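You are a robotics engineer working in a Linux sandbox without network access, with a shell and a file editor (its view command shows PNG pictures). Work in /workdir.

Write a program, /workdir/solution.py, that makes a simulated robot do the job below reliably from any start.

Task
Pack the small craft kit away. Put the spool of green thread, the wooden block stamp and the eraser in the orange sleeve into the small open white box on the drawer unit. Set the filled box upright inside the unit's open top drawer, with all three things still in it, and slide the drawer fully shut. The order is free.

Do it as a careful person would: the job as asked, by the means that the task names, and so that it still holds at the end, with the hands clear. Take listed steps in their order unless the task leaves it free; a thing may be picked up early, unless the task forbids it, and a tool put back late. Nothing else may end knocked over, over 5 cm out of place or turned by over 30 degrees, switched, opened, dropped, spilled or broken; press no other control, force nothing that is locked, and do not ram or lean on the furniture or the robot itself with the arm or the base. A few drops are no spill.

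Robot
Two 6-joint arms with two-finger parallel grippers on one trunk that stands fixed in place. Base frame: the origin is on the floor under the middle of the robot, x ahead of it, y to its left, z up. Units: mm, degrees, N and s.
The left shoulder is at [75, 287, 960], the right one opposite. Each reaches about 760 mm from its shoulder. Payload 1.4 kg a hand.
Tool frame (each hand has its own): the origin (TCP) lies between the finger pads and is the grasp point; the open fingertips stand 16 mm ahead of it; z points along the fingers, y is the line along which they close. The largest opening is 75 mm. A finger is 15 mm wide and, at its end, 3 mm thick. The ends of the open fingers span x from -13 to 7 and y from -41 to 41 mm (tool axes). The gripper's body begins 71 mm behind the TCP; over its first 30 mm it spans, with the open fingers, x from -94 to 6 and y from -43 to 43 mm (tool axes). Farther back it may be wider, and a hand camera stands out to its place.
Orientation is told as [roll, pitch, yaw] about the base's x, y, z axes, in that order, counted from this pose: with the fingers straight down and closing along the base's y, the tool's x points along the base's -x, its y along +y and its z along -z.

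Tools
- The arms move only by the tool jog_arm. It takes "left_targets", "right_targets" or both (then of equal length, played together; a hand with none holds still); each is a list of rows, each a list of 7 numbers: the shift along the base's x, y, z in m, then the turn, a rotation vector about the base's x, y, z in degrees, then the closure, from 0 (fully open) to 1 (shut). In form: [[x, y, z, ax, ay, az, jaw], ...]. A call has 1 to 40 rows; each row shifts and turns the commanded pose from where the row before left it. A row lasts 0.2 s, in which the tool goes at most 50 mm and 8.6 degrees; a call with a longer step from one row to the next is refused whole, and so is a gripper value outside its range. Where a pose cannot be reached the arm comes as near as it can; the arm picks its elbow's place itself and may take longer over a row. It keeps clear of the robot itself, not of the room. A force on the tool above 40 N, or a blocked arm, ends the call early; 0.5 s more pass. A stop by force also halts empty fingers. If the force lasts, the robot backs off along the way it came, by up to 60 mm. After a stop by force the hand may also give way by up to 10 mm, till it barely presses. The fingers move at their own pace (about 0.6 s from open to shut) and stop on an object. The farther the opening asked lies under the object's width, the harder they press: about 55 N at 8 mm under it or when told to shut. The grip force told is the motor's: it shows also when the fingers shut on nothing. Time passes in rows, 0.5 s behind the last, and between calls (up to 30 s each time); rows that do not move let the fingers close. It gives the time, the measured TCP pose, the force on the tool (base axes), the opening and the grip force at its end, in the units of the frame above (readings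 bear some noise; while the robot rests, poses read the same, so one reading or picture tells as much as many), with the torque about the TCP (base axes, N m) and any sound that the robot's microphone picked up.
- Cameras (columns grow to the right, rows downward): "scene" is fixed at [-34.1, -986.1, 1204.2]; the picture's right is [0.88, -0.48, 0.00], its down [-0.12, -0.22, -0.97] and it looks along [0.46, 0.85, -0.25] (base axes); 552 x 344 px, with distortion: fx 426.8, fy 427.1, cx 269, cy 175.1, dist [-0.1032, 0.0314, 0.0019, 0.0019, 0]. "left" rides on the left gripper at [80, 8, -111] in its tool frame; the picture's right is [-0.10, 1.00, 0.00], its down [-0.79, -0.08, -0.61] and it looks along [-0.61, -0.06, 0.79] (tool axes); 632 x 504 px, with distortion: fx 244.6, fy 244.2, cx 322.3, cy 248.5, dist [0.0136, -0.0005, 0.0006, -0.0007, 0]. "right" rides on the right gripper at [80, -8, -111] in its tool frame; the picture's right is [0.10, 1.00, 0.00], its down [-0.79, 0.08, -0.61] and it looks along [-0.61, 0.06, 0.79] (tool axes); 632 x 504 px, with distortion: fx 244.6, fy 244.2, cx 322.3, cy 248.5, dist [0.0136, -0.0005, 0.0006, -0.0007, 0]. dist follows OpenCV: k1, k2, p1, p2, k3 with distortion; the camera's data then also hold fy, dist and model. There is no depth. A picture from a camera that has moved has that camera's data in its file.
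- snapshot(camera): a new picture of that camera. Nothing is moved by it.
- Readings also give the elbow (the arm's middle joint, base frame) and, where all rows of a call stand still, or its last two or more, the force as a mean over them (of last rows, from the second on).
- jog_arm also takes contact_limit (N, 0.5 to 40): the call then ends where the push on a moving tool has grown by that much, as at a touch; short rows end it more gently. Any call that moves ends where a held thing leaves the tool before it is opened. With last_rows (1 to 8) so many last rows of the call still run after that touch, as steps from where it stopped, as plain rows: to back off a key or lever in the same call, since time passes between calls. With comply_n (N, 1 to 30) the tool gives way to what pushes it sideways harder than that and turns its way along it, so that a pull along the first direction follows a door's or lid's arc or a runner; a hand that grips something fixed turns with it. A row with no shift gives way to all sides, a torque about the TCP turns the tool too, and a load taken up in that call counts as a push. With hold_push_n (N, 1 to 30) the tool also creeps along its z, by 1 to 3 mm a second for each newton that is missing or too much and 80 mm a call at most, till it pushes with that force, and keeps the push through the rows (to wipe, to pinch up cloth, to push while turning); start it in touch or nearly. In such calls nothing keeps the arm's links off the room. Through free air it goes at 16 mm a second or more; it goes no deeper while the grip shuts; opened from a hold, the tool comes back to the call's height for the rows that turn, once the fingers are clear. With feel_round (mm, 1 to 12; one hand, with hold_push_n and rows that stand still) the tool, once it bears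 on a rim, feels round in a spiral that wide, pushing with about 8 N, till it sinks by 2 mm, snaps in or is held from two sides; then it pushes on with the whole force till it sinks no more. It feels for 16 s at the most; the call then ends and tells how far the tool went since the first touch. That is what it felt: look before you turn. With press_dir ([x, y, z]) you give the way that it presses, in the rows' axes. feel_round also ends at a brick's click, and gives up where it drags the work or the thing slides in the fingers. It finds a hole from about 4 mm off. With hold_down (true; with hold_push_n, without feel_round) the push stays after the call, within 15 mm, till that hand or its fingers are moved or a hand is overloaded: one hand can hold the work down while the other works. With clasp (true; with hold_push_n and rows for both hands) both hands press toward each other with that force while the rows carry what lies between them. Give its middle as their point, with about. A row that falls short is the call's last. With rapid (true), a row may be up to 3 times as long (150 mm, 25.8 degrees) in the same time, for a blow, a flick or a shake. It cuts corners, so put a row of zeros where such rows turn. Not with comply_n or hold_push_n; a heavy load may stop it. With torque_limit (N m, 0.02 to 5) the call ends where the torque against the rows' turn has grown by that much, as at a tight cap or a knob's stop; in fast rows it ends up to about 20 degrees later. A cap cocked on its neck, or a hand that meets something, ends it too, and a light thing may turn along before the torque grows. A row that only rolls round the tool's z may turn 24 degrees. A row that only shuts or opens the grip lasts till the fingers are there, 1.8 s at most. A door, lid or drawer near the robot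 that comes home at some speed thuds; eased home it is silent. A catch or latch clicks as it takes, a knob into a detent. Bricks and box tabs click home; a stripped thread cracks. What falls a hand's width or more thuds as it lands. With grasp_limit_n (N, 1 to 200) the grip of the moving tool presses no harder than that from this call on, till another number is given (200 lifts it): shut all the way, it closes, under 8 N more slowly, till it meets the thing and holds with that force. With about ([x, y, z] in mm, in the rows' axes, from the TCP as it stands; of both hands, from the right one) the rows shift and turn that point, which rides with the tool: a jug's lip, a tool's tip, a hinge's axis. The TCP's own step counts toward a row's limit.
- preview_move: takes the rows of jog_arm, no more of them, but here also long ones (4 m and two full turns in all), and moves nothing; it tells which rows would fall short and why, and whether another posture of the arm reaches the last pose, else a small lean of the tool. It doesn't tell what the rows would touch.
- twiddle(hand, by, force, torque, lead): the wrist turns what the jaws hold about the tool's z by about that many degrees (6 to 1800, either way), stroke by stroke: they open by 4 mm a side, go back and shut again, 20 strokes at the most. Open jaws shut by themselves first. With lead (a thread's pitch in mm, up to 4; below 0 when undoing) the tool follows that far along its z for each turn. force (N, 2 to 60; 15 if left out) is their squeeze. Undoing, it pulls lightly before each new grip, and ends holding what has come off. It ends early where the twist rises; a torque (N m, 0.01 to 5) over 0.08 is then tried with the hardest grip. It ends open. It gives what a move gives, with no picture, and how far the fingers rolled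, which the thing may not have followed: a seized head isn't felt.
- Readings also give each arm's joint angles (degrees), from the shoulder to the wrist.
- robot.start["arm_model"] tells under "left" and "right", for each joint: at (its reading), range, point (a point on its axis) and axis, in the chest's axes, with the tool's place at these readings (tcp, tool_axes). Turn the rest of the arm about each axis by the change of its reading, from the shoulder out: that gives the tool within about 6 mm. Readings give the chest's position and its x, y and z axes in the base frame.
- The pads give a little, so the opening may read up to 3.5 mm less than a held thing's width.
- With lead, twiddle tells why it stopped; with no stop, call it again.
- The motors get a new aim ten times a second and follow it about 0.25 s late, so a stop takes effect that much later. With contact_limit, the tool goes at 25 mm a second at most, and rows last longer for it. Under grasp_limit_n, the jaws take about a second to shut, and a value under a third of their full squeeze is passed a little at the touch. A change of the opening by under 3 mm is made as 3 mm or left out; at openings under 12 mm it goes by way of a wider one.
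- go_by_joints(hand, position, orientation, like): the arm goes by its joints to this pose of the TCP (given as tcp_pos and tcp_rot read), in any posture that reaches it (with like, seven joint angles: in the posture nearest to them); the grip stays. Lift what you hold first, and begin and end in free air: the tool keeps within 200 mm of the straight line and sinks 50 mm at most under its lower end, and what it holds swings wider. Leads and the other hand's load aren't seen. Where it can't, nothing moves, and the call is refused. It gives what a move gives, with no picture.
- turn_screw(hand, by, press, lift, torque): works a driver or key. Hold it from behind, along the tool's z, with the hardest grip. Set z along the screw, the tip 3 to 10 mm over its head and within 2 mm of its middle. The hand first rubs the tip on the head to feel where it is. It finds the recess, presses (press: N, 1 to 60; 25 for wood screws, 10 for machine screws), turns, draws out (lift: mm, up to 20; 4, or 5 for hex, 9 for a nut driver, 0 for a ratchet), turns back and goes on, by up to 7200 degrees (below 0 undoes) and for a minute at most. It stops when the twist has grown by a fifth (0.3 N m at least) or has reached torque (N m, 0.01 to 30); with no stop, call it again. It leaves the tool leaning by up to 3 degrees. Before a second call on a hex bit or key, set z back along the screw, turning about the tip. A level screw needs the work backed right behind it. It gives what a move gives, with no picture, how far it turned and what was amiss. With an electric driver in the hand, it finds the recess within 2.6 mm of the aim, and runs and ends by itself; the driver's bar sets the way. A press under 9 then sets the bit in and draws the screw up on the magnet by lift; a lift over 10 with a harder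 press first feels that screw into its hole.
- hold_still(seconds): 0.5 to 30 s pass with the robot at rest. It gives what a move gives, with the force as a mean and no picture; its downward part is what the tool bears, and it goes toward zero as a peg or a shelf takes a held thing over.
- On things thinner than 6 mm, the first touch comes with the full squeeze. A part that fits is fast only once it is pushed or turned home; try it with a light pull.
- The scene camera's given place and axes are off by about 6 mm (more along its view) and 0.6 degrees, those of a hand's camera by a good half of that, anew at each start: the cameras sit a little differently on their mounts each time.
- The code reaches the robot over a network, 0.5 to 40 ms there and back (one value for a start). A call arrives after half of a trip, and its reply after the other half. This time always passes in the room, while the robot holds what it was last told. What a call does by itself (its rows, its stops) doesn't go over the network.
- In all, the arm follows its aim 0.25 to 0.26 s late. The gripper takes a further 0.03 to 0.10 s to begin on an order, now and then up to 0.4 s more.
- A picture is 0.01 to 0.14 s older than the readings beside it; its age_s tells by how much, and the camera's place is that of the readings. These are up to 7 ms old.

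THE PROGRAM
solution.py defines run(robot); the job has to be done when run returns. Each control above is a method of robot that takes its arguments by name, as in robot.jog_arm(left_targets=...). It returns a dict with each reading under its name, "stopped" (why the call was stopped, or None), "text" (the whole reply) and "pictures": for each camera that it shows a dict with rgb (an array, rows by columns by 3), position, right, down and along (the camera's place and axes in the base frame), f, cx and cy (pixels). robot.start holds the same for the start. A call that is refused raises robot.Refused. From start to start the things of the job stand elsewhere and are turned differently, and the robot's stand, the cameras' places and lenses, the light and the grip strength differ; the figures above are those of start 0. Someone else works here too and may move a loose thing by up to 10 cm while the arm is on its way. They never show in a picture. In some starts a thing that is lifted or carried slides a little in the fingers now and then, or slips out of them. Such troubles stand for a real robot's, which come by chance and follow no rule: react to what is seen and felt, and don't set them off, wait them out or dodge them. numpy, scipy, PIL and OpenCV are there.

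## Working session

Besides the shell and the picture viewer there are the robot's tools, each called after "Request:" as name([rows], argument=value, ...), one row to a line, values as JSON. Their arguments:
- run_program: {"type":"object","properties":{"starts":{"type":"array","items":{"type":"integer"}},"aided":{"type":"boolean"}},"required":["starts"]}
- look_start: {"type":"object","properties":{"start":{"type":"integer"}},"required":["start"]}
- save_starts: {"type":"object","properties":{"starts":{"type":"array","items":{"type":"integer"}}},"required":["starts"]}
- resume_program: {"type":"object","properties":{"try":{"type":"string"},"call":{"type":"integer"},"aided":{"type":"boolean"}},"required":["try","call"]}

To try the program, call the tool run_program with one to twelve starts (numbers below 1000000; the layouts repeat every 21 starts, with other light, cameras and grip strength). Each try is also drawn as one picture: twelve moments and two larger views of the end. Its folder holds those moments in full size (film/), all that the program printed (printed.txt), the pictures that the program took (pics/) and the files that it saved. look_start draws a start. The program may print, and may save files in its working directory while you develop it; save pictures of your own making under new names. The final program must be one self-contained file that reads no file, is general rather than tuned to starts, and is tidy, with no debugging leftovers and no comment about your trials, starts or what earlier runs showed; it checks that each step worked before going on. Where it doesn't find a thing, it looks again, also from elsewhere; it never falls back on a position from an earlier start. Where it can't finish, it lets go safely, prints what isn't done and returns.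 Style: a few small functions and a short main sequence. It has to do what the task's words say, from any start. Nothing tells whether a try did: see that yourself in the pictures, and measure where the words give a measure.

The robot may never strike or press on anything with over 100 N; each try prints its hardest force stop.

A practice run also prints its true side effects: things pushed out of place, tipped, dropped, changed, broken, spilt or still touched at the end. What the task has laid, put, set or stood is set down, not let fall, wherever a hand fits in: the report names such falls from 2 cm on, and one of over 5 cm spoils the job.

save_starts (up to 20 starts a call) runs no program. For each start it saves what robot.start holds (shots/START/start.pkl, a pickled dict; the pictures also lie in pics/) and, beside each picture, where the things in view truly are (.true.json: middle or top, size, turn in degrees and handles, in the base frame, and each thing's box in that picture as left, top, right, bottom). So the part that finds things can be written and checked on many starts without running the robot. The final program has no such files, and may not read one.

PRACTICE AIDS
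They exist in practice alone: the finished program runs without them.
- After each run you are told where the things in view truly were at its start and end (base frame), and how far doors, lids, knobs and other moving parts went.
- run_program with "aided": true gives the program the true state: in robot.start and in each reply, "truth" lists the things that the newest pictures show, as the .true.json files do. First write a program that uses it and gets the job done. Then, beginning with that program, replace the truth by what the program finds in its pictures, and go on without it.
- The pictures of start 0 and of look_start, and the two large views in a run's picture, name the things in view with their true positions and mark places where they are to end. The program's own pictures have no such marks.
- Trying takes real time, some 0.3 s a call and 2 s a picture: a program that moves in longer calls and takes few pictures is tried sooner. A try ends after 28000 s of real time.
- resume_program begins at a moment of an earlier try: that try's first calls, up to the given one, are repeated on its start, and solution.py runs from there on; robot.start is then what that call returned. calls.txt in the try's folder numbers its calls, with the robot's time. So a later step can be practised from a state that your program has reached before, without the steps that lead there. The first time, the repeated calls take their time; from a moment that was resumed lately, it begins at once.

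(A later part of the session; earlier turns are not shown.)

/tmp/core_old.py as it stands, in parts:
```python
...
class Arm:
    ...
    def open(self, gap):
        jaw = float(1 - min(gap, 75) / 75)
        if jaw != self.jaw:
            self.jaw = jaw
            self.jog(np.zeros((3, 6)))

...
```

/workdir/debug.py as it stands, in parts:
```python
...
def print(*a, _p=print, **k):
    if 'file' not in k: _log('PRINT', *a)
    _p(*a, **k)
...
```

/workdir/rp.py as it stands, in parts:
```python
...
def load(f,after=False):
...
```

```bash
cd /workdir; cat parts/p5_plan.py
```

```text
# ---------------------------------------------------------------- planning

TIPS = np.array([(5, 0, 16), (-5, 0, 16), (7, 0, 13)])
ROOMY = 9                            # more clearance than this gains nothing
PUSH_START = 12                      # how far before the drawer's front a push begins
PRESS, DRAG = 12, 65                 # how far below a thing's top the fingers aim to drag it, and for how far
ROLLS = (0, 45, -45, 90, -90)        # of the shut fingers when they push or drag
Grasp = namedtuple("Grasp", "value arm tool grip width gap")
Move = namedtuple("Move", "value clear grasp tool place")


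def clearance(poses, balls, bodies, floor=-np.inf, sunk=ROOMY):
    """How far balls carried at these poses stay from the bodies. The floor counts as sunk."""
    out = np.full(len(poses), 50.)
    for body in bodies:
        local = np.float32(inverse(body.pose) @ poses)
        points = local[:, :3, :3] @ np.float32(balls[:, :3].T) + local[:, :3, 3:]
        for low, high in body.shape.blocks:
            if body.pose[2, 2] > .99 and body.pose[2, 3] + high[2] < floor + 2:
                low, high = low - (0, 0, sunk), high - (0, 0, sunk)
            away = abs(points - np.float32((low + high) / 2)[:, None]) - np.float32((high - low) / 2)[:, None]
            out = np.minimum(out, (away.max(1) - np.float32(balls[:, 3])).min(1))
    return out


def solid(thing):
    return Body(thing.name, Shape(1, [-thing.size / 2, thing.size / 2]), thing.pose)


def padded(arm, gap):
    """The hand's balls, with more margin round the parts that are far from the fingertips."""
    balls = hand_balls(gap, arm.side)
    balls[:, 3] += 6 * (balls[:, 3] > 0)
    return balls


def reach_value(arm, poses, stretch=0):
    """Minus infinity where the arm cannot go to a pose and above it; else more for an easier pose."""
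    slack = arm.slack(poses) + stretch
    keep = slack > 0
    above = arm.raised(poses[keep], hand_balls(30, arm.side)[::3])
    slack[keep] = np.minimum(slack[keep], arm.slack(above) + 16 + stretch)
    return np.where(slack > 0, .2 * np.minimum(slack, 15), -np.inf)


def holds(kit, thing):
    """Ways to pinch a thing: the middle of its upper edge, the closing direction, width and length."""
    top = thing.pose[:3, 3] + (0, 0, thing.height() / 2)
    axes = np.argsort(abs(thing.pose[2, :3]))[:2]
    if thing is kit.spool and 2 not in axes:
        return [(top, angle, 28, 0) for angle in range(0, 180, 12)]
    ways = [(thing.pose[:3, k], thing.size[k], thing.size[other]) for k, other in zip(axes, axes[::-1])]
    if thing is kit.box:
        return [(top + s * way * (width / 2 - 1.5), bearing(way), 3, length)
                for way, width, length in ways for s in (1, -1)]
    return [(top, bearing(way), width, length) for way, width, length in ways]


def grasp_clearance(kit, arm, thing, tools, gap, ignore=()):
    balls = padded(arm, gap)
    between = (*PINCH, 0) + np.outer(np.linspace(-gap, gap, 11) / 2, (0, 1, 0, 0))
    clear = clearance(tools, np.r_[balls, between], kit.placed(thing, *ignore) + kit.room, thing.bottom())
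    if thing is kit.box:
        return np.minimum(clear, clearance(tools, balls, [thing]))
    return clear if kit.box in ignore else np.minimum(clear, clearance(tools, balls[balls[:, 3] > 0], [solid(kit.box)]))


def grasps(kit, arm, thing, ignore=()):
    """A varied choice of good grasps. Fingers that close askew turn the thing square to them."""
    found = {}
    for top, closing, width, length in holds(kit, thing):
        span = max(length / 2 - 15, 0)
        skews = (0, 14, -14, 28, -28)[:1 if not length or width > 45 else 3 if thing is kit.box else 5]
        offsets = np.linspace(-span, span, 2 * int(span / 12 + .5) + 1)
        if thing in (kit.stamp, kit.eraser):            # by its very end, if it is too far for a better hold
            offsets = np.r_[offsets, length / 2 - 3, 3 - length / 2]
        heading, tilt, offset, depth, skew = grid(closing + np.array([90, -90]), np.arange(-20, 66, 5),
                                                  offsets, (15, 10), skews)
        pinch = top + level(yaw=heading)[:, :3, 0] * offset[:, None] - np.outer(depth, UP)
        tools = hand(heading + skew, tilt)
        tools[:, :3, 3] = pinch - tools[:, :3, :3] @ PINCH
        lowest = thing.bottom() + .5 + 2 * ramp(tilt, 35, 60)
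        tools[:, 2, 3] += np.maximum(lowest - moved(tools, TIPS)[..., 2].min(1), 0)
        value = reach_value(arm, tools) - .07 * abs(offset) - .03 * abs(tilt - 25) + .3 * depth \
            - .16 * abs(skew) - .25 * max(width - 40, 0) - 8 * (abs(offset) > span)
        for tried in kit.tried:
            value -= 4 * np.exp(-(np.linalg.norm((tools - tried)[:, :3] * (2, 2, 2, .04), axis=(1, 2))) ** 2)
        keep = np.flatnonzero(np.isfinite(value))
        keep = keep[np.argsort(-value[keep])[:500]]
        for play in (28, 16):
            gaps = np.minimum(width + play + .8 * abs(skew), 75)
            for gap in np.unique(gaps[keep]):
                part = keep[gaps[keep] == gap]
                for k, clear in zip(part, grasp_clearance(kit, arm, thing, tools[part], gap, ignore)):
                    key = (round((heading[k] + skew[k]) % 360 / 24), tilt[k] // 10, np.sign(offset[k]), *np.round(top))
                    worth = value[k] + min(clear, ROOMY) + .06 * play - 18
                    if clear > 3 and (key not in found or worth > found[key].value):
                        square = turn_about(pinch[k], (0, 0, skew[k])) @ thing.pose
                        found[key] = Grasp(worth, arm, tools[k], inverse(tools[k]) @ square, width, gap)
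    return sorted(found.values(), key=lambda grasp: -grasp.value)[:24]


def resting(thing):
    """The thing's present way of resting, as a pose over the origin with its length along x."""
    pose = squared(thing.pose, np.zeros(3))
    length = max(pose[:3, :3].T * thing.size[:, None], key=lambda way: np.hypot(*way[:2]))
    return level(z=thing.height(pose) / 2, yaw=-bearing(length)) @ rigid(pose[:3, :3], (0, 0, 0))


def spots(kit, thing, frame, xs, ys, turns, margin):
    """Poses of a thing on a grid of a level frame that keep a margin from all else, and how much more."""
    x, y, yaw = grid(xs, ys, turns)
    poses = frame @ level(x, y, 0, yaw) @ resting(thing)
    clear = clearance(poses, thing_balls(thing, np.eye(4)), kit.placed(*kit.with_contents(thing)), frame[2, 3], 100)
    return poses[clear > margin], clear[clear > margin] - margin


def in_box(kit, thing):
    """Places in the box, with their merits: on its floor, squarely on a flat item, or else anyhow on one."""
    floor, half = kit.box.pose @ level(z=BOX_FLOOR - BOX_RIM / 2), resting(thing)[2, 3]
    anywhere = np.arange(-42, 43, 6), np.arange(-24, 25, 6), np.arange(0, 360, 15)
    poses, clear = spots(kit, thing, floor, *anywhere, 4)
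    places = [(poses, np.minimum(clear - 4, 0) + .03 * abs((inverse(floor) @ poses)[:, 0, 3]))]
    for below in [item for item in kit.packed() if item not in (thing, kit.spool)]:
        height = below.bottom() + below.height() - floor[2, 3]
        if BOX_FLOOR + height + 2 * half < BOX_RIM + 1:
            on = level(*below.pose[:2, 3], floor[2, 3] + height, bearing(below.pose[:3, 0]))
            poses, clear = spots(kit, thing, on, (-4, 0, 4), (0,), np.arange(0, 360, 10), 4)
            places.append((poses, np.minimum(clear - 4, 0) - 1 - 3 * abs((inverse(on) @ poses)[:, 1, 0])))
        if BOX_FLOOR + height + half < BOX_RIM - 5:
            poses, clear = spots(kit, thing, level(z=height) @ floor, *anywhere, 4)
            aside = np.linalg.norm((poses - below.pose)[:, :2, 3], axis=1)
            places.append((poses, np.minimum(clear - 4, 0) - 8 - .012 * height * aside))
    return [np.concatenate(part) for part in zip(*places)]


def in_drawer(kit, thing):
    xs, ys = np.arange(80, -kit.drawer.pose[0, 3] - 50, 12), np.arange(-90, 91, 15)
    poses, clear = spots(kit, thing, kit.drawer.pose @ level(z=DRAWER_FLOOR), xs, ys, np.arange(0, 360, 15), 12)
    return poses, .4 * np.minimum(clear - 20, 0)


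def nearer(kit, thing):
    """Free places on the top, the better the nearer to the arms and the less in the way of other grasps."""
    edge = max(thing.size.max() / 2 + 8, 40)
    poses, clear = spots(kit, thing, np.eye(4), np.arange(edge, 230, 20), np.linspace(edge - 192, 192 - edge, 15),
                         np.arange(0, 360, 30), 12)
    arms = [kit.near_arm(t) for t in ([kit.box] if thing is not kit.box else kit.loose() or [thing])]
    ways = np.array([poses[:, :2, 3] - arm.foot[:2] for arm in arms])
    askew = abs(np.sin(np.radians(bearing(ways) - bearing(poses[:, :2, 0])))).mean(0) * (thing is not kit.spool)
    merit = .2 * np.minimum(clear - 25, 0) - .08 * np.maximum(np.linalg.norm(ways, axis=2).max(0) - 520, 0) - 4 * askew
    for item in kit.loose() if thing is kit.box else ():
        choice = [g for arm in kit.arms for g in grasps(kit, arm, item, [thing])[:12]]
        if choice:
            merit += np.max([np.where(room_beside(thing, poses, g.tool, padded(g.arm, g.gap)) > 8, g.value, -25)
                             for g in choice], 0)
    return poses, merit


def room_beside(thing, poses, tool, balls):
    """The clearance between balls at a tool's pose and a thing, at each of its poses."""
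    low = balls[:, :3] @ tool[2, :3] + tool[2, 3] - balls[:, 3] < 65
    return clearance(thing.pose @ inverse(poses) @ tool, balls[low], [solid(thing)])


def placings(kit, thing, grasp, poses, merit, most, stretch=0):
    """The moves that set a thing down at these places, or as far into the box as the hand fits."""
    tools = poses @ inverse(grasp.grip)
    merit = merit + reach_value(grasp.arm, tools, stretch) + grasp.value - ROOMY - 3
    keep = np.argsort(-merit - RNG.uniform(0, 6, len(merit)))[:min(most, np.isfinite(merit).sum())]
    floors, moves = np.round(poses[keep, 2, 3] - thing.height(poses[keep]) / 2), []
    others, balls = kit.placed(*kit.with_contents(thing)) + kit.room, padded(grasp.arm, grasp.width + 6)
    for floor in np.unique(floors):
        part = keep[floors == floor]
        for short in (0, 6, 12, 24, 36):
            lifted = level(z=short) @ tools[part]
            clears = clearance(lifted, balls, others, floor)
            moves += [Move(merit[k] + min(clear, ROOMY) - .5 * short - 15 * (short > 15), clear, grasp, tool, poses[k])
                      for k, tool, clear in zip(part, lifted, clears) if clear > 2]
            if thing is kit.box or not 1 < floor - kit.box.bottom() < BOX_RIM or clears.max() > ROOMY:
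                break
    return moves


def all_moves(kit, thing, where):
    """The ways to take a thing to one of the places, the best first and one for each place."""
    choice, best = [g for arm in kit.arms for g in grasps(kit, arm, thing)], {}
    places = where(kit, thing) if choice else None
    for most in (200, 1500):
        for move in (m for grasp in choice for m in placings(kit, thing, grasp, *places, most)):
            key = (*np.round(move.place[:3, 3]), round(bearing(move.tool[:3, 1]) / 20))
            if key not in best or move.value > best[key].value:
                best[key] = move
        if any(move.value > -12 for move in best.values()):
            break
    return sorted(best.values(), key=lambda move: -move.value)


def next_packing(kit, moves):
    """Of all items' moves into the box, the one that also leaves the best moves for the others."""
    best, best_value = (None, None), -np.inf
    for item in [item for item in moves if moves[item]]:
        firsts = moves[item][:400]
        poses, value = np.array([m.place for m in firsts]), np.array([m.value for m in firsts])
        for other in [other for other in moves if other is not item]:
            after = np.full(len(poses), -25.)
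            if moves[other] and other is kit.eraser and kit.stamp not in kit.packed():     # it can go on the stamp
                after[:] = min(moves[other][0].grasp.value - (3 if item is kit.stamp else 6), -1)
            for later in moves[other][:60] + moves[other][60::max(len(moves[other]) // 90, 1)]:
                balls = np.r_[padded(later.grasp.arm, later.grasp.width + 6), thing_balls(other, later.grasp.grip)]
                clear = room_beside(item, poses, later.tool, balls)
                cramped = np.minimum(clear - min(later.clear, ROOMY), 0)
                after = np.maximum(after, np.where(clear > 3, later.value + cramped, -25))
            value += after
        if value.max() > best_value:
            best, best_value = (item, firsts[value.argmax()]), value.max()
    return *best, best_value


def best_view(kit, arms, point, distance, steep):
    """An arm and a pose from which its camera sees a point well."""
    turn, tilt, far = grid(np.arange(-45, 46, 15), np.arange(-5, 56, 5), distance * np.array([.85, 1, 1.15]))
    sights = LENS + np.outer(far, (-.2, 0, .98))
    patches = np.tile(point + 20 * np.r_[np.eye(3), -np.eye(3)[:2]], (len(far), 1, 1))
    views = []
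    for arm in arms:
        poses = hand(bearing(point - arm.foot) + turn, tilt)
        poses[:, :3, 3] = point - (poses[:, :3, :3] @ sights[..., None])[..., 0]
        poses = arm.raised(poses)
        value = reach_value(arm, poses) - .15 * abs(tilt - steep) - .05 * abs(turn) - .02 * abs(far - distance)
        for body in kit.placed(*kit.items):
            frame = inverse(body.pose)
            value -= 3 * hidden(moved(frame, patches), moved(frame @ poses, LENS[None])[:, 0], body.shape.blocks).sum(1)
        value[clearance(poses, padded(arm, 75), kit.placed() + kit.room) < 10] = -np.inf
        views.append((value.max() + 3 * (arm is kit.busy), arm, poses[value.argmax()]))
    value, arm, pose = max(views, key=lambda view: view[0])
    return (arm, pose) if np.isfinite(value) else None


def touching(points, heading, tilt, roll):
    """Poses that bring the middle of the shut fingertips to these points."""
    poses = hand(heading, tilt, roll=roll)
    poses[:, :3, 3] = points - poses[:, :3, :3] @ (0, 0, 16)
    return poses


def best_drag(kit, thing):
    """An arm, a pose of its shut fingertips in the box or beyond an item's edge, and the way to pull.

    Rubber clings to the top, so for the stamp and the eraser the fingers stay steep enough to hook them."""
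    arm, is_box = kit.near_arm(thing), thing is kit.box
    outward = level(yaw=bearing(thing.pose[:3, 3] - arm.foot))[:3, 0]
    tilts = np.arange(41, 63 if thing in (kit.stamp, kit.eraser) else 87, 3)
    turn, tilt, roll, offset, height = grid(np.arange(-15, 16, 5), tilts, ROLLS, np.arange(-44, 45, 3),
                                            (-9, -4) if is_box else (3,))
    points = thing.pose[:3, 3] + np.outer(offset, outward) + np.outer(height + thing.height() / 2, UP)
    poses = touching(points, bearing(outward) + turn, tilt, roll)
    far_edge = 14 if thing is kit.spool else (thing.size / 2 / (abs(outward @ thing.pose[:3, :3]) + 1e-6)).min()
    best_offset = 0 if is_box else far_edge + 10
    value = reach_value(arm, poses, 2) - .4 * abs(offset - best_offset) - .05 * (abs(turn) + tilt) - 2 * height
    keep, balls = np.flatnonzero(np.isfinite(value) & (offset > 8 - far_edge)), padded(arm, 0)
    clear = clearance(poses[keep], balls, [thing] * is_box)
    for along in [level(*-way * outward) @ poses[keep] for way in np.linspace(0, DRAG, 4)]:
        pressed = level(z=-PRESS * (not is_box)) @ along
        clear = np.min([clear, clearance(along, balls, [kit.unit, kit.drawer] + kit.room, 0, 5),
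                        clearance(pressed, balls, kit.placed(thing, kit.unit, kit.drawer)) - 5], 0)
    keep, value = keep[clear > 2], (value[keep] + .3 * np.minimum(clear, ROOMY))[clear > 2]
    return (arm, poses[keep[value.argmax()]], -DRAG * outward) if len(keep) else None


def best_push(kit):
    """An arm, a pose of its shut fingers at the drawer's front, and how far it can push from there."""
    front, best, best_value = kit.drawer.pose[0, 3], None, -np.inf
    heading, tilt, roll, y = grid(np.arange(-90, 91, 10), np.arange(-20, 66, 7), ROLLS, np.arange(-120, 121, 30))
    poses = touching(np.c_[0 * y + front, y, 0 * y - 45], heading, tilt, roll)
    fingers = moved(poses, np.r_[finger_points(0, 1), finger_points(0, -1)])
    sloping = np.where(fingers[..., 2] < -18, fingers[..., 0], -np.inf).max(1) - front
    poses[:, 0, 3] -= sloping
    for arm in kit.arms:
        balls, start = hand_balls(0, arm.side), level(-PUSH_START) @ poses
        value = reach_value(arm, start) + 4 * poses[:, 0, 2] - .3 * sloping
        value -= .01 * (abs(y) + abs(roll) + np.hypot(*arm.foot[:2]))
        keep = np.flatnonzero(np.isfinite(value) & (sloping < 20))
        room = clearance(start[keep], balls, [kit.unit, kit.drawer] + kit.room)
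        value[keep] += np.minimum(room, 12) + .3 * np.minimum(clearance(start[keep], balls, kit.room), 25)
        keep = keep[room > 3]
        keep = keep[clearance(poses[keep], balls[balls[:, 2] < -35], [kit.drawer]) > 4]
        for way in np.linspace(0, -front, 5)[1:]:
            ends = level(way) @ poses[keep]
            clear = clearance(ends, balls[balls[:, 2] < -10], [kit.unit] + kit.room)
            good = (clear > 4) & (arm.slack(level(25) @ ends) > 0)
            worth = .03 * way + 12 * (way == -front) + value[keep] + .5 * np.minimum(clear, 12)
            keep, worth = keep[good], worth[good]
            if len(keep) and worth.max() > best_value:
                best, best_value = (arm, poses[keep[worth.argmax()]], way), worth.max()
    return best
```

```bash
cd /workdir; cat parts/p6_task.py; cat /tmp/gc.py; ls /tmp/*.py
```

```text
# ---------------------------------------------------------------- handling

def take_turn(kit, arm):
    """Move the other arm out of the way, and let this one get its bearings before its first task."""
    for other in kit.arms:
        if other is not arm:
            other.park()
    kit.busy = arm
    if arm.sighted_at is None:
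        look_at(kit, (130, 0, 0), 400, 38, [arm])


def look_at(kit, point, distance, steep, arms=None):
    view = best_view(kit, arms or kit.arms, np.array(point), distance, steep)
    if view is not None:
        arm, pose = view
        if arms is None:
            take_turn(kit, arm)
        arm.rise()
        arm.open(75)
        arm.travel(pose, 15)
        return kit.look(arm), arm.pose @ arm.mount


def survey(kit):
    """Look closely at each thing whose pose is rough, and from one side after another for missing ones."""
    views = [((130, 0, 0), 330, 38), ((-110, 0, DRAWER_FLOOR), 330, 5), ((200, 110, 0), 260, 40),
             ((200, -110, 0), 260, 40), ((60, 120, 0), 240, 25), ((60, -120, 0), 240, 25), ((300, 0, 0), 300, 50)]
    if kit.box.pose is not None:
        views.insert(1, (kit.box.pose[:3, 3], 230, 0))
    for _ in range(20):
        rough = next((thing for thing in kit.things if thing.pose is not None and thing.doubt == ROUGH), None)
        if rough is not None:
            if look_at(kit, rough.pose[:3, 3], 250, 20) and not rough.seen and rough.inside is None:
                kit.shift(rough, None)
            elif rough.doubt == ROUGH:
                rough.doubt = 4
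        elif kit.missing() and views:
            look_at(kit, *views.pop(0))
    if kit.box.pose is None:
        raise Trouble("the box is not in sight")


def descend(arm, pose):
    """Go down to a pose from above it, with a halt on the way to take out the soft arm's drift."""
    top = arm.raised(pose)
    arm.settle(top, 4, 2)
    for stage in [level(z=25) @ pose] * int(top[2, 3] > pose[2, 3] + 35) + [pose]:
        arm.lower(stage)
        arm.settle(stage, 3)


def home_in(kit, arm, pose, aim, short):
    """Bring the hand to just short of a pose, which aim tells anew after each look."""
    for _ in range(5):
        arm.travel(pose)
        for high in True, False:
            kit.look(arm)
            pose, last = aim(), pose
            if np.linalg.norm((pose - last)[:3, 3]) + 40 * np.linalg.norm((pose - last)[:3, 1]) > 16:
                break
            if high:
                descend(arm, level(z=short) @ pose)
            else:
                arm.settle(level(z=short) @ pose)
        else:
            return pose
    raise Trouble("the hand's aim keeps changing")


def drift(kit, thing, before):
    """The shift and turn of a thing from where it was seen before, which have to be small."""
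    if thing.pose is None:
        raise Trouble(f"the {thing.name} is not where it was")
    turn = bearing((thing.pose @ inverse(before))[:3, 0])
    if thing is kit.spool and abs(thing.pose[2, 2]) > .7:
        turn = 0
    shift, tipped = np.linalg.norm((thing.pose - before)[:3, 3]), abs(thing.height() - thing.height(before)) > 3
    if shift > 12 or abs(turn) > 12 or tipped:
        raise Trouble(f"the {thing.name} lies elsewhere now")
    return level(*thing.pose[:3, 3], turn) @ level(*-before[:3, 3])


def pick_up(kit, thing, grasp):
    arm, before = grasp.arm, thing.pose
    kit.tried.append(grasp.tool)
    take_turn(kit, arm)
    arm.rise()
    arm.open(grasp.gap)
    home_in(kit, arm, grasp.tool, lambda: drift(kit, thing, before) @ grasp.tool, 0)
    held = drift(kit, thing, before) @ grasp.tool @ grasp.grip
    arm.open(0)
    if not .4 * grasp.width < arm.gap < grasp.width + 5:
        arm.open(grasp.gap)
        raise Trouble(f"the fingers missed the {thing.name}")
    arm.load, arm.grip, arm.taken_at = thing, inverse(arm.pose) @ held, arm.pose
    arm.rise()


def release(kit, arm, room):
    kit.shift(arm.load, arm.load_set_down())
    arm.load = None
    arm.open(arm.gap + 2 * np.clip(room, 4.5, 14))
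    arm.rise()


def carry(kit, thing, move, where):
    """Keep as near to the planned move as the grip and the places allow when they are seen afresh."""
    arm, frame = move.grasp.arm, kit.box if where is in_box else kit.unit
    planned = inverse(frame.pose) @ move.tool

    def aim():
        nonlocal move, planned
        if arm.gap < EMPTY or kit.box.pose is None:
            raise Trouble(f"the {thing.name} is gone from the hand or the box from its place")
        grasp = move.grasp._replace(grip=inverse(arm.pose) @ arm.load_set_down())
        poses, merit = where(kit, thing)
        off = np.linalg.norm((poses @ inverse(grasp.grip) - frame.pose @ planned)[:, :3], axis=1)
        moves = placings(kit, thing, grasp, poses, merit - off @ (0, 12, 0, .3), 400, 5)
        if not moves:
            raise Trouble(f"no room for the {thing.name}")
        move = max(moves, key=lambda other: other.value)
        planned = inverse(frame.pose) @ move.tool
        return move.tool

    pick_up(kit, thing, move.grasp)
    pose = home_in(kit, arm, move.tool, aim, 13)
    arm.touch_down(level(z=2) @ pose, max(20 - (pose @ move.grasp.grip - move.place)[2, 3], 8))
    release(kit, arm, move.clear + 1)
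    kit.shift(thing, move.place)
    thing.doubt = 4
    kit.look(arm)


def drag(kit, thing):
    """Draw a thing that is too far away to be grasped toward the robot with the fingertips."""
    plan, before = best_drag(kit, thing), thing.pose
    if plan is None:
        return False
    arm, pose, way = plan
    take_turn(kit, arm)
    arm.rise()
    arm.open(0)
    pose = home_in(kit, arm, pose, lambda: level(*(drift(kit, thing, before) @ before - before)[:3, 3]) @ pose, 14)
    arm.lower(pose)
    pose = level(z=-PRESS * (thing is not kit.box)) @ pose
    arm.go([level(*way * k) @ pose for k in np.linspace(0, 1, 12)], 6)
    kit.shift(thing, level(*way) @ thing.pose)
    thing.doubt = ROUGH
    look_at(kit, thing.pose[:3, 3], 260, 35)
    return True


def let_go(kit):
    """Put back what a hand still holds, doubt where the things are, and raise the hands."""
    for arm in kit.arms:
        if arm.load is not None:
            thing = arm.load
            arm.rest()
            lost = arm.gap < EMPTY
            if not lost:
                try:
                    arm.travel(arm.taken_at)
                    kit.look(arm)
                    arm.touch_down(arm.taken_at, np.inf)
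                except Trouble as trouble:
                    print("In putting back:", trouble)
                    lost = True
            release(kit, arm, 8)
            if lost:
                kit.shift(thing, None)
                kit.fallen.append(thing)
        arm.rise()
    for thing in [kit.box] + kit.loose():
        thing.doubt = ROUGH


# ---------------------------------------------------------------- the job

def bring(kit, thing, where):
    """Carry a thing to the best of these places. Tells whether there was one, other than where it is."""
    moves = all_moves(kit, thing, where)
    if moves and np.linalg.norm((moves[0].place - thing.pose)[:3]) > 25:
        carry(kit, thing, moves[0], where)
        return True
    return False


def out_of_reach(kit, thing):
    return not any(grasps(kit, arm, thing, kit.things) for arm in kit.arms)


def remedies(kit, moves, loss):
    """What may make packing easier. Where the hand fits badly into the box on the top, it is filled in the drawer."""
    fetch = [(item, nearer) for item in moves if not moves[item] or moves[item][0].value < -8]
    if kit.stowed():
        return fetch + [(kit.box, nearer)] * (not any(moves.values()))
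    return [(kit.box, nearer)] + fetch + [(kit.box, in_drawer)] * int(loss > 8)


def pack_one(kit, tried):
    """Put one more item in the box, or else bring the box or an item to where that is easier."""
    for thing in [kit.box] + kit.loose():
        if out_of_reach(kit, thing) and drag(kit, thing):
            return
    moves = {item: all_moves(kit, item, in_box) for item in kit.loose()}
    item, move, value = next_packing(kit, moves)
    loss = -6 * len(moves) - 2 - value
    for thing, where in remedies(kit, moves, loss) if loss > 0 else []:
        remedy = (thing, where, kit.stowed(), len(moves))
        if remedy not in tried and bring(kit, thing, where):
            tried.append(remedy)
            return
    if item is not None:
        carry(kit, item, move, in_box)
    elif not any(drag(kit, thing) for thing in moves if thing.pose[0, 3] > DRAG + 30):
        raise Trouble("no way to pack the " + ", ".join(thing.name for thing in moves))


def stow_box(kit):
    if not (bring(kit, kit.box, in_drawer) or bring(kit, kit.box, nearer) or drag(kit, kit.box)):
        raise Trouble("no way to carry the box")


def lay_again(kit, thing):
    """Take up a thing that slipped from the fingers and fell into its place, and set it down properly."""
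    where, landed = (in_drawer, kit.stowed()) if thing is kit.box else (in_box, thing in kit.packed())
    moves = all_moves(kit, thing, where) if landed else []
    if moves:
        carry(kit, thing, moves[0], where)


def pack(kit, tried):
    """One step toward a filled box in the drawer. Tells whether that is reached."""
    take_turn(kit, kit.busy or kit.near_arm(kit.box))
    survey(kit)
    if not kit.loose():
        look_at(kit, kit.box.pose[:3, 3], 230, 0)
        for item in kit.packed():
            if not (item.seen or kit.covered(item)):
                kit.shift(item, None)
        survey(kit)
    if kit.fallen:
        lay_again(kit, kit.fallen.pop())
    elif kit.loose():
        pack_one(kit, tried)
    elif not kit.stowed():
        stow_box(kit)
    else:
        return True
    return False


def shut_drawer(kit):
    """Push the drawer in as far as one pose of the hand allows. Tells whether it is then shut."""
    push, before = best_push(kit), kit.drawer.pose[0, 3]
    if push is None:
        raise Trouble("no way to push the drawer")
    arm, pose, way = push
    start = level(-PUSH_START) @ pose
    take_turn(kit, arm)
    arm.rise()
    arm.open(0)
    home_in(kit, arm, start, lambda: start, 0)
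    stalls, arm.clicked = 0, False
    arm.go([level(x) @ pose for x in np.arange(0, way - 10, 10)], 12)
    while before + way > -1 and stalls < (1 if arm.clicked else 5) and (arm.pose - pose)[0, 3] < way + 20:
        reached = (arm.pose - pose)[0, 3]
        arm.follow([level(reached + (5 if arm.clicked else 12)) @ pose], 4, contact_limit=20)
        stalls += (arm.pose - pose)[0, 3] < reached + 3
    front = min(before + (arm.pose - pose)[0, 3], 0)
    kit.drawer.pose = level(front)
    if kit.box.pose is not None:
        kit.shift(kit.box, level(front - before) @ kit.box.pose)
    arm.settle(level(-35) @ arm.pose, 12)
    if arm.clicked and front > -15:
        return True
    view = look_at(kit, (front, 0, -22), 280, 15)
    if view is not None:
        kit.drawer.pose = level(min(-kit.find_opening(*view, np.arange(0, 340, 2)), front))
    return kit.drawer.pose[0, 3] > -7


def persist(kit, step, tries, *args):
    """Repeat a step until it tells that its aim is reached, starting afresh after any trouble."""
    troubled = False
    for _ in range(tries):
        try:
            if troubled:
                let_go(kit)
            troubled = False
            if step(kit, *args):
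                return
        except (Trouble, kit.robot.Refused) as trouble:
            print("Starting afresh:", trouble)
            troubled = True
    let_go(kit)
    raise Trouble("too many attempts")


def run(robot):
    kit, todo = Kit(robot), ["the filled box is not in the drawer", "the drawer is not shut"]
    try:
        persist(kit, Kit.find_unit, 5)
        persist(kit, pack, 30, [])
        todo[:1] = [f"the {name} was not seen in the box" for name in kit.missing()]
        persist(kit, shut_drawer, 5)
        todo.pop()
        for arm in kit.arms:
            arm.park()
    except (Trouble, robot.Refused) as trouble:
        print("Stopped:", trouble)
    print("Not done: " + "; ".join(todo) if todo else "The kit is packed away.")
import os; os.environ['OMP_NUM_THREADS']=os.environ['OPENBLAS_NUM_THREADS']='1'
import sys,glob,re; sys.path.insert(0,'/workdir'); sys.path.insert(0,'/tmp')
from rp import *
import core_old
from multiprocessing import Pool
np.set_printoptions(precision=0,suppress=True)
def one(f):
    D=pickle.load(open(f,'rb'))
    if 'after' not in D or not D['state']['arms'][D['arm']]['load']: return
    _,a2,_=load(f,True); out=[]
    for fn in core_old.Kit.read_grip,Kit.read_grip:
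        k,arm,d=load(f); th=arm.load
        if tpose(d,th.name) is None: return
        pic=arm.snapshot(); pic.balance(np.zeros((0,3))); g0=arm.grip; t=time.time(); fn(k,pic,arm); t=time.time()-t
        P=a2.pose@arm.grip
        out.append((np.linalg.norm((P-tpose(d,th.name))[:3,3]),np.linalg.norm((arm.grip-g0)[:3,3]),np.degrees(np.arccos(np.clip(P[2,2],-1,1))),t))
    return f[5:-4],th.name,out
if __name__=='__main__':
    fs=[f for r in sys.argv[1:] for f in sorted(glob.glob(f'runs/{int(r):03d}_start*/look*.pkl'))]
    with Pool(2) as p: res=[r for r in p.map(one,fs,4) if r]
    a=np.array([r[2] for r in res]); print(len(res),'mean',a.mean(0).round(2).tolist(),'>10:',(a[:,:,0]>10).sum(0))
    for f,n,(o,w) in res:
        if abs(o[0]-w[0])>4 or abs(o[2]-w[2])>12: print(f,n,'old',np.array(o[:3]),'new',np.array(w[:3]))
/tmp/col.py
/tmp/colp.py
/tmp/core_old.py
/tmp/dg.py
/tmp/e1.py
/tmp/e2.py
/tmp/e3.py
/tmp/er.py
/tmp/exp_head.py
/tmp/gc.py
/tmp/gc2.py
/tmp/gr.py
/tmp/grip.py
/tmp/grip2.py
/tmp/gs.py
/tmp/jd.py
/tmp/lay.py
/tmp/low.py
/tmp/nr.py
/tmp/op.py
/tmp/ov.py
/tmp/p2.py
/tmp/p3.py
/tmp/push.py
/tmp/reg.py
/tmp/rr.py
/tmp/sh.py
/tmp/sl.py
/tmp/st.py
/tmp/t.py
/tmp/t1.py
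/tmp/t2.py
/tmp/t3.py
/tmp/t4.py
/tmp/t5.py
/tmp/t6.py
/tmp/tr.py
/tmp/z.py
```

```bash
cd /workdir; cat /tmp/gc2.py; grep -n "def read_grip" -A26 /tmp/core_old.py; cat rp.py; python - <<'E'
import pickle,numpy as np
np.set_printoptions(precision=2,suppress=True,linewidth=200)
R=pickle.load(open('/tmp/gc2.pkl','rb'))
print(len(R))
A=np.array([r[2] for r in R])
print(A.shape)
print('err>10',(A[:,:,0]>10).sum(0),'mean',A[:,:,0].mean(0))
for f,n,a in R:
    if a[0,0]>9:
        print(f,n); print(a)
E
```

```text
import os; os.environ['OMP_NUM_THREADS']=os.environ['OPENBLAS_NUM_THREADS']='1'
import sys,glob,re; sys.path.insert(0,'/workdir')
from rp import *
from multiprocessing import Pool
def one(f):
    D=pickle.load(open(f,'rb'))
    if 'after' not in D or not D['state']['arms'][D['arm']]['load']: return
    _,a2,_=load(f,True); self,arm,d=load(f); thing=arm.load
    if tpose(d,thing.name) is None: return
    picture=arm.snapshot(); picture.balance(np.zeros((0,3)))
    screens = screens_of(thing, []) + [(body.shape.blocks, inverse(arm.pose) @ body.pose) for body in self.placed(*self.with_contents(thing))]
    from_pads = level(*-PINCH) @ arm.grip
    def score(pads, reach):
        outside = (abs(moved(inverse(pads @ from_pads), PINCH[None])[:, 0]) - thing.size / 2).max(1)
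        return picture.score(thing.shape, pads @ from_pads, arm.mount, screens, reach) - 30 * ramp(outside, 4, 14)
    held = climb(score, level(*PINCH), (1.3, 1.3, 1.3, 1.5, 1, 1.5), (4, 3, 2, 2, 1.5, 1.2), 200)
    swivels = rigid(turned(np.outer((0, 20, -20, 40, -40), (0, 1, 0))), PINCH)
    slid = np.array([climb(score, start, (4, 2, 4, 2.5, 7, 2.5), (6, 5, 4, 3, 2, 2, 1.5, 1.5, 1.2), 200) for start in swivels]); slid=slid[score(slid,1.5).argmax()]
    slides = nudged(level(*PINCH), RNG.normal(0, (11, 0, 11, 0, 35, 0), (3000, 6)))
    wide = pick_best(score, slides, (3, 2, 3, 2.5, 5, 2.5), (5, 4, 3, 2, 2, 1.5, 1.5, 1.2), 5)
    out=[]
    for p in held,slid,wide:
        g=p@from_pads; st=step_between(level(*PINCH),p)
        out.append([np.linalg.norm((a2.pose@g-tpose(d,thing.name))[:3,3]),score(p[None],1.5)[0],*self.quality(picture,arm.mount,thing,g,screens),np.linalg.norm(st[:3]),st[4],(a2.pose[:3,:3]@(g-arm.grip)[:3,3])[2]])
    return f[5:-4],thing.name,np.array(out)
if __name__=='__main__':
    fs=[f for r in sys.argv[1:] for f in sorted(glob.glob(f'runs/{int(r):03d}_start*/look*.pkl'))]
    with Pool(2) as p: res=[r for r in p.map(one,fs,4) if r]
    pickle.dump(res,open('/tmp/gc2.pkl','wb'))
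904:    def read_grip(self, picture, arm):
905-        """Find how the load lies in the fingers, and mask it out."""
906-        thing = arm.load
907-        screens = screens_of(thing, []) + [(body.shape.blocks, inverse(arm.pose) @ body.pose)
908-                                           for body in self.placed(*self.with_contents(thing))]
909-        from_pads = level(*-PINCH) @ arm.grip
910-
911-        def score(pads, reach):
912-            return picture.score(thing.shape, pads @ from_pads, arm.mount, screens, reach)
913-
914-        swivels = rigid(turned(np.outer((0, 20, -20, 40, -40), (0, 1, 0))), PINCH)
915-        held = climb(score, swivels[0], (1.3, 1.3, 1.3, 1.5, 1, 1.5), (4, 3, 2, 2, 1.5, 1.2), 200)
916-        slid = [climb(score, start, (4, 2, 4, 2.5, 7, 2.5), (6, 5, 4, 3, 2, 2, 1.5, 1.5, 1.2), 200)
917-                for start in swivels]
918-        scores = score(np.array([held] + slid), 1.5)
919-        grip = (slid[scores[1:].argmax()] if scores.max() > 1.3 * scores[0] + 8 else held) @ from_pads
920-        edges, colour, share = self.quality(picture, arm.mount, thing, grip, screens)
921-        thing.seen = min(edges, colour) > .4 and share > .2
922-        if thing.seen:
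923-            arm.grip = grip
924-        mask = np.zeros(picture.free.shape, np.uint8)
925-        picture.cover(mask, moved(inverse(arm.mount) @ arm.grip, thing.shape.edges[:, :3]))
926-        picture.free &= cv2.dilate(mask, np.ones((5, 5))) == 0
927-
928-    def look(self, arm):
929-        """Take a picture with this hand, and put its pose and all that is in view right."""
930-        picture, carried = arm.snapshot(), []
from dv import *
class R: pass
def load(f,after=False):
    d=pickle.load(open(f,'rb')); st=d['after' if after else 'state']
    r=R(); r.start=start(0); r.snapshot=lambda camera:{'pictures':{camera:d['data']}}
    k=Kit(r); base=st['base']; k.arms=[Arm(r,n,base) for n in('left','right')]
    k.room=[Body("robot", Shape(1, [(-200, -430, 0), (164, 430, 922)]), base),Body("desk and wall", Shape(1, [(-300, -900, -780), (600, -215, -15)],[(-300, -900, -780), (600, -275, 120)],[(-400, 400, -780), (600, 900, 900)]), np.eye(4))]
    for n,p in st['bodies'].items(): getattr(k,n).pose=p
    for b in k.things:
        if 'extra' in st: b.doubt,b.inside=st['extra'][b.name]
        else: k.shift(b,b.pose); b.doubt=2.5
    for a in k.arms:
        a.__dict__.update(st['arms'][a.name])
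        if 'sighted' in st['arms'][a.name]: a.sighted_at=level(z=100)@a.reading if a.sighted else None
        if a.load: a.load=getattr(k,a.load)
    for a in k.arms: a.rest=lambda:None
    arm=[a for a in k.arms if a.name==d['arm']][0]; k.busy=arm
    if not after and arm.mount is None: pass
    return k,arm,d
def tpose(d,n):
    t=d['truth'].get(NAMES[n])
    return None if not t or d['U'] is None else inverse(d['U'])@level(*t['centre'],t['yaw'])
def lk(run,s,n): return f'runs/{run:03d}_start{s}/look{n:02d}.pkl'

def beliefs(k,d):
    out=[]
    for b in k.things:
        s=b.name[:3]+('+' if b.seen else '-')
        if hasattr(b,'report'): s+='[%.0f %.0f %.0f]'%tuple(np.array(b.report)*10); del b.report
        T=tpose(d,b.name)
        if b.pose is None: s+='None'
        elif T is not None: s+='e(%.0f,%.0f,%.0f y%.0f%s)'%(*(b.pose-T)[:3,3],0 if b is k.spool else (yaw_of(b.pose)-yaw_of(T)+90)%180-90,'' if b.pose[2,2]>.99 else ' L%.0f'%np.degrees(np.arccos(b.pose[2,2])))
        out.append(s)
    return ' '.join(out)
def replay(f,draw=False):
    k,arm,d=load(f); before=arm.pose; t=time.time(); pic=k.look(arm)
    print(f[5:-4],'%.1fs'%(time.time()-t),np.round(step_between(before,arm.pose),1),beliefs(k,d),'dr%.0f'%k.drawer.pose[0,3],flush=True)
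    return show(pic,arm.pose@arm.mount,k.placed())[::-1,::-1] if draw else None
if __name__=='__main__':
    import sys
    ims=[replay(lk(int(sys.argv[1]),sys.argv[2],int(n)),True) for n in sys.argv[3:]]
    c=2 if len(ims)<=4 else 3
    while len(ims)%c: ims.append(ims[0]*0)
    im=np.vstack([np.hstack(ims[i:i+c]) for i in range(0,len(ims),c)])
    cv2.imwrite('viz/a.png',im if c==2 else cv2.resize(im,None,fx=.75,fy=.75,interpolation=cv2.INTER_AREA))
498
(498, 3, 8)
err>10 [ 24  50 279] mean [ 4.26  5.53 12.53]
034_start349/look27 eraser
[[10.94 12.74  0.49  0.39  0.87  0.86 -0.49 -0.17]
 [ 8.99 15.83  0.54  0.28  0.9   3.7  -2.37 -3.19]
 [ 3.1  27.22  0.74  0.64  0.8   8.22 -0.14 -1.62]]
034_start349/look28 eraser
[[11.19  9.97  0.49  0.39  0.63  1.59 -0.54  0.65]
 [ 8.34 15.09  0.6   0.5   0.62  4.   -0.09 -2.25]
 [ 1.1  15.29  0.6   0.5   0.64 10.45  0.37 -1.04]]
034_start350/look20 box
[[ 9.99 38.4   0.81  0.71  0.74  0.67  0.3  -0.57]
 [ 9.78 38.85  0.81  0.71  0.74  0.6   0.38 -0.53]
 [ 9.29 38.76  0.81  0.71  0.74  1.29  0.31 -0.21]]
034_start353/look20 stamp
[[ 33.94   6.3    0.38   0.65   0.54   0.65  -0.26  -0.15]
 [ 27.38  20.92   0.55   0.77   0.67   8.34 -19.69 -10.66]
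 [ 13.54  33.43   0.72   0.89   0.7   13.03 -99.62 -21.63]]
034_start353/look21 stamp
[[ 15.96  22.29   0.57   0.79   0.66   0.34  -0.03  -0.35]
 [  4.54  32.27   0.8    0.91   0.73   2.19 -50.24 -13.16]
 [ 10.89  36.18   0.7    0.95   0.77  11.53 -80.07 -20.55]]
033_start315/look07 box
[[12.07 35.08  0.82  0.72  0.71  1.07 -0.04 -0.14]
 [12.17 35.08  0.82  0.72  0.71  1.56 -0.13 -0.06]
 [14.32 34.18  0.8   0.7   0.71  7.7  -0.18 -1.04]]
033_start315/look30 box
[[ 11.6    7.94   0.46   0.36   0.51   1.49   0.46   1.75]
 [  2.6   21.13   0.69   0.59   0.63   9.94 -32.5   -8.1 ]
 [ 38.37  25.75   0.77   0.67   0.64  29.3  -27.6   29.4 ]]
033_start316/look20 stamp
[[10.92  9.4   0.8   0.7   0.29  0.24 -0.01 -0.09]
 [11.02  9.    0.77  0.67  0.29  1.03 -1.57 -0.93]
 [14.78 11.49  0.83  0.8   0.35 21.33 -1.79 -1.46]]
033_start318/look28 box
[[  9.51  35.38   0.77   0.67   0.64   1.67   0.38   1.11]
 [  9.23  35.14   0.79   0.69   0.62   2.34   0.36   1.11]
 [ 39.27  43.2    0.9    0.8    0.7   25.53  22.99 -26.73]]
033_start318/look39 box
[[10.86 36.67  0.81  0.71  0.67  0.61  0.41 -0.29]
 [10.84 36.56  0.8   0.7   0.67  1.03  0.59 -0.3 ]
 [ 7.25 38.83  0.87  0.77  0.64  2.86  0.34 -0.23]]
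033_start319/look12 stamp
[[  9.32   7.4    0.73   0.63   0.27   0.82   1.35   1.1 ]
 [  9.67   8.4    0.8    0.7    0.28   0.91   1.89   1.11]
 [ 43.04   9.2    0.81   0.71   0.25  17.13 -78.79 -22.66]]
033_start322/look48 eraser
[[ 9.49 14.15  0.65  0.55  0.76  1.24 -0.74 -0.91]
 [ 7.46 16.7   0.74  0.64  0.72  3.52 -1.   -0.43]
 [10.08 19.68  0.82  0.72  0.73 17.03 -3.36  2.24]]
033_start322/look68 eraser
[[15.95  8.31  0.54  0.44  0.58  1.55  1.03 -1.46]
 [17.52 14.33  0.73  0.63  0.62  3.01 -8.27  0.06]
 [ 5.3  15.2   0.7   0.6   0.7  16.9   0.19 -1.09]]
033_start322/look69 eraser
[[13.81 12.88  0.64  0.54  0.69  1.48 -0.98 -1.18]
 [13.58 14.79  0.68  0.58  0.74  2.76 -1.14 -1.17]
 [19.98 18.52  0.77  0.67  0.76  6.6  -2.06 -1.3 ]]
033_start322/look73 eraser
[[ 10.96   9.01   0.48   0.82   0.45   1.93  -0.15   1.87]
 [ 15.08  18.15   0.81   0.71   0.67   1.81  22.32  -5.95]
 [ 11.32  17.91   0.81   0.71   0.67  18.6   22.39 -12.52]]
033_start327/look32 box
[[ 14.55  17.73   0.69   0.59   0.51   0.49  -0.01   0.24]
 [ 11.89  19.85   0.74   0.64   0.51   4.73  -1.2    1.9 ]
 [ 13.75  29.15   0.82   0.72   0.66  17.07 -25.57  26.51]]
027_start217/look05 box
[[ 9.24 34.59  0.84  0.74  0.7   1.68 -0.07 -0.11]
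 [ 9.15 33.63  0.82  0.72  0.7   1.28 -0.03 -0.11]
 [ 9.24 34.91  0.84  0.74  0.7   1.93  0.01 -0.18]]
027_start222/look13 box
[[12.83 30.4   0.84  0.74  0.65  1.35 -0.07 -0.17]
 [12.38 27.56  0.8   0.7   0.63  1.27  0.34 -0.37]
 [16.48 27.28  0.79  0.69  0.65  5.44 -2.23  3.09]]
027_start222/look30 spool
[[  9.35  21.87   0.67   0.96   0.6    0.42   0.    -0.11]
 [ 10.17  27.86   0.53   0.94   0.68   4.69  26.04  -1.09]
 [ 23.04  28.94   0.6    0.89   0.6   20.8  -21.39   3.48]]
027_start222/look31 spool
[[ 10.82  22.02   0.67   0.96   0.6    0.3   -0.09  -0.05]
 [ 11.3   26.33   0.49   0.94   0.68   5.15  25.93  -0.7 ]
 [ 21.87  27.     0.55   0.94   0.58  18.68 -21.07   3.28]]
027_start222/look32 spool
[[11.44 23.45  0.72  0.96  0.6   0.06 -0.01 -0.06]
 [12.18 26.95  0.51  0.94  0.66  5.55 28.21 -0.67]
 [15.33 27.92  0.53  0.94  0.68 12.2  27.51 -0.89]]
027_start243/look21 spool
[[ 17.35   7.08   0.36   0.68   0.66   1.32   0.05   1.21]
 [ 16.05  26.68   0.55   0.94   0.59   6.85  31.62   6.56]
 [ 24.44  29.67   0.64   0.94   0.56  16.92 -17.08   8.32]]
027_start243/look22 spool
[[ 11.65  19.39   0.66   0.96   0.39   0.55  -0.11   0.14]
 [ 16.89  25.29   0.57   0.92   0.47   4.6  -16.23   2.39]
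 [ 26.72  29.03   0.61   0.94   0.58  14.28 -17.22   3.01]]
027_start243/look33 eraser
[[13.04 15.36  0.55  0.89  0.49  0.84  0.34  0.39]
 [13.49 17.53  0.62  0.89  0.47  1.55  2.78  1.2 ]
 [ 3.61 24.37  0.76  0.9   0.47 11.1   0.86 -4.43]]
027_start243/look34 eraser
[[ 13.09  15.89   0.56   0.89   0.48   0.19  -0.24   0.11]
 [ 10.94  18.13   0.56   0.8    0.56   3.7  -10.58  -3.31]
 [ 10.39  18.05   0.58   0.78   0.54   4.36  -8.57  -4.06]]
027_start259/look08 box
[[ 9.39 35.31  0.82  0.72  0.73  2.82  0.74 -2.34]
 [ 8.92 37.29  0.85  0.75  0.73  3.3   1.08 -2.87]
 [11.96 36.42  0.86  0.76  0.7   4.82  0.86 -1.89]]
027_start259/look34 eraser
[[ 9.02 13.52  0.81  0.71  0.48  1.27  0.63  1.23]
 [ 9.97 14.03  0.82  0.72  0.48  2.84  0.63  1.29]
 [12.18 14.31  0.82  0.72  0.5   6.61  0.65  1.54]]
025_start197/look22 box
[[ 14.15   6.58   0.43   0.33   0.67   2.78  -0.9   -3.42]
 [  2.42  30.65   0.8    0.7    0.72  12.76   9.65 -15.78]
 [  6.47  35.69   0.88   0.78   0.73  16.39  10.23 -17.35]]
024_start174/look42 stamp
[[  9.96  16.41   0.44   0.86   0.57   2.06  -0.71  -1.14]
 [  5.7   36.68   0.8    0.95   0.65   7.01   1.53  -6.85]
 [ 10.24  39.81   0.83   0.97   0.71  19.06   5.18 -15.6 ]]
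024_start181/look05 stamp
[[11.42  6.9   0.34  0.92  0.57  0.54  0.   -0.12]
 [ 4.2  23.02  0.82  0.92  0.63  9.47  1.06 -8.87]
 [ 3.84 23.41  0.83  0.92  0.64  9.58  1.63 -8.56]]
024_start183/look25 box
[[ 11.18  33.8    0.86   0.76   0.62   0.89  -0.41  -0.65]
 [ 11.06  34.06   0.85   0.75   0.63   1.55  -0.38  -0.93]
 [ 16.1   35.33   0.83   0.73   0.78  15.98  45.19 -12.2 ]]
024_start183/look26 box
[[13.49 36.61  0.85  0.75  0.63  2.2  -1.69 -1.53]
 [13.08 36.55  0.85  0.75  0.63  2.29 -1.83 -1.91]
 [13.26 38.03  0.87  0.77  0.63  2.41 -1.79 -1.84]]
024_start186/look04 stamp
[[ 14.74   3.27   0.29   0.71   0.52   1.14   0.29   0.93]
 [  4.27  23.59   0.77   0.77   0.64  10.52  -3.78 -10.01]
 [  4.28  23.24   0.75   0.79   0.64  10.44  -4.1   -9.96]]
```

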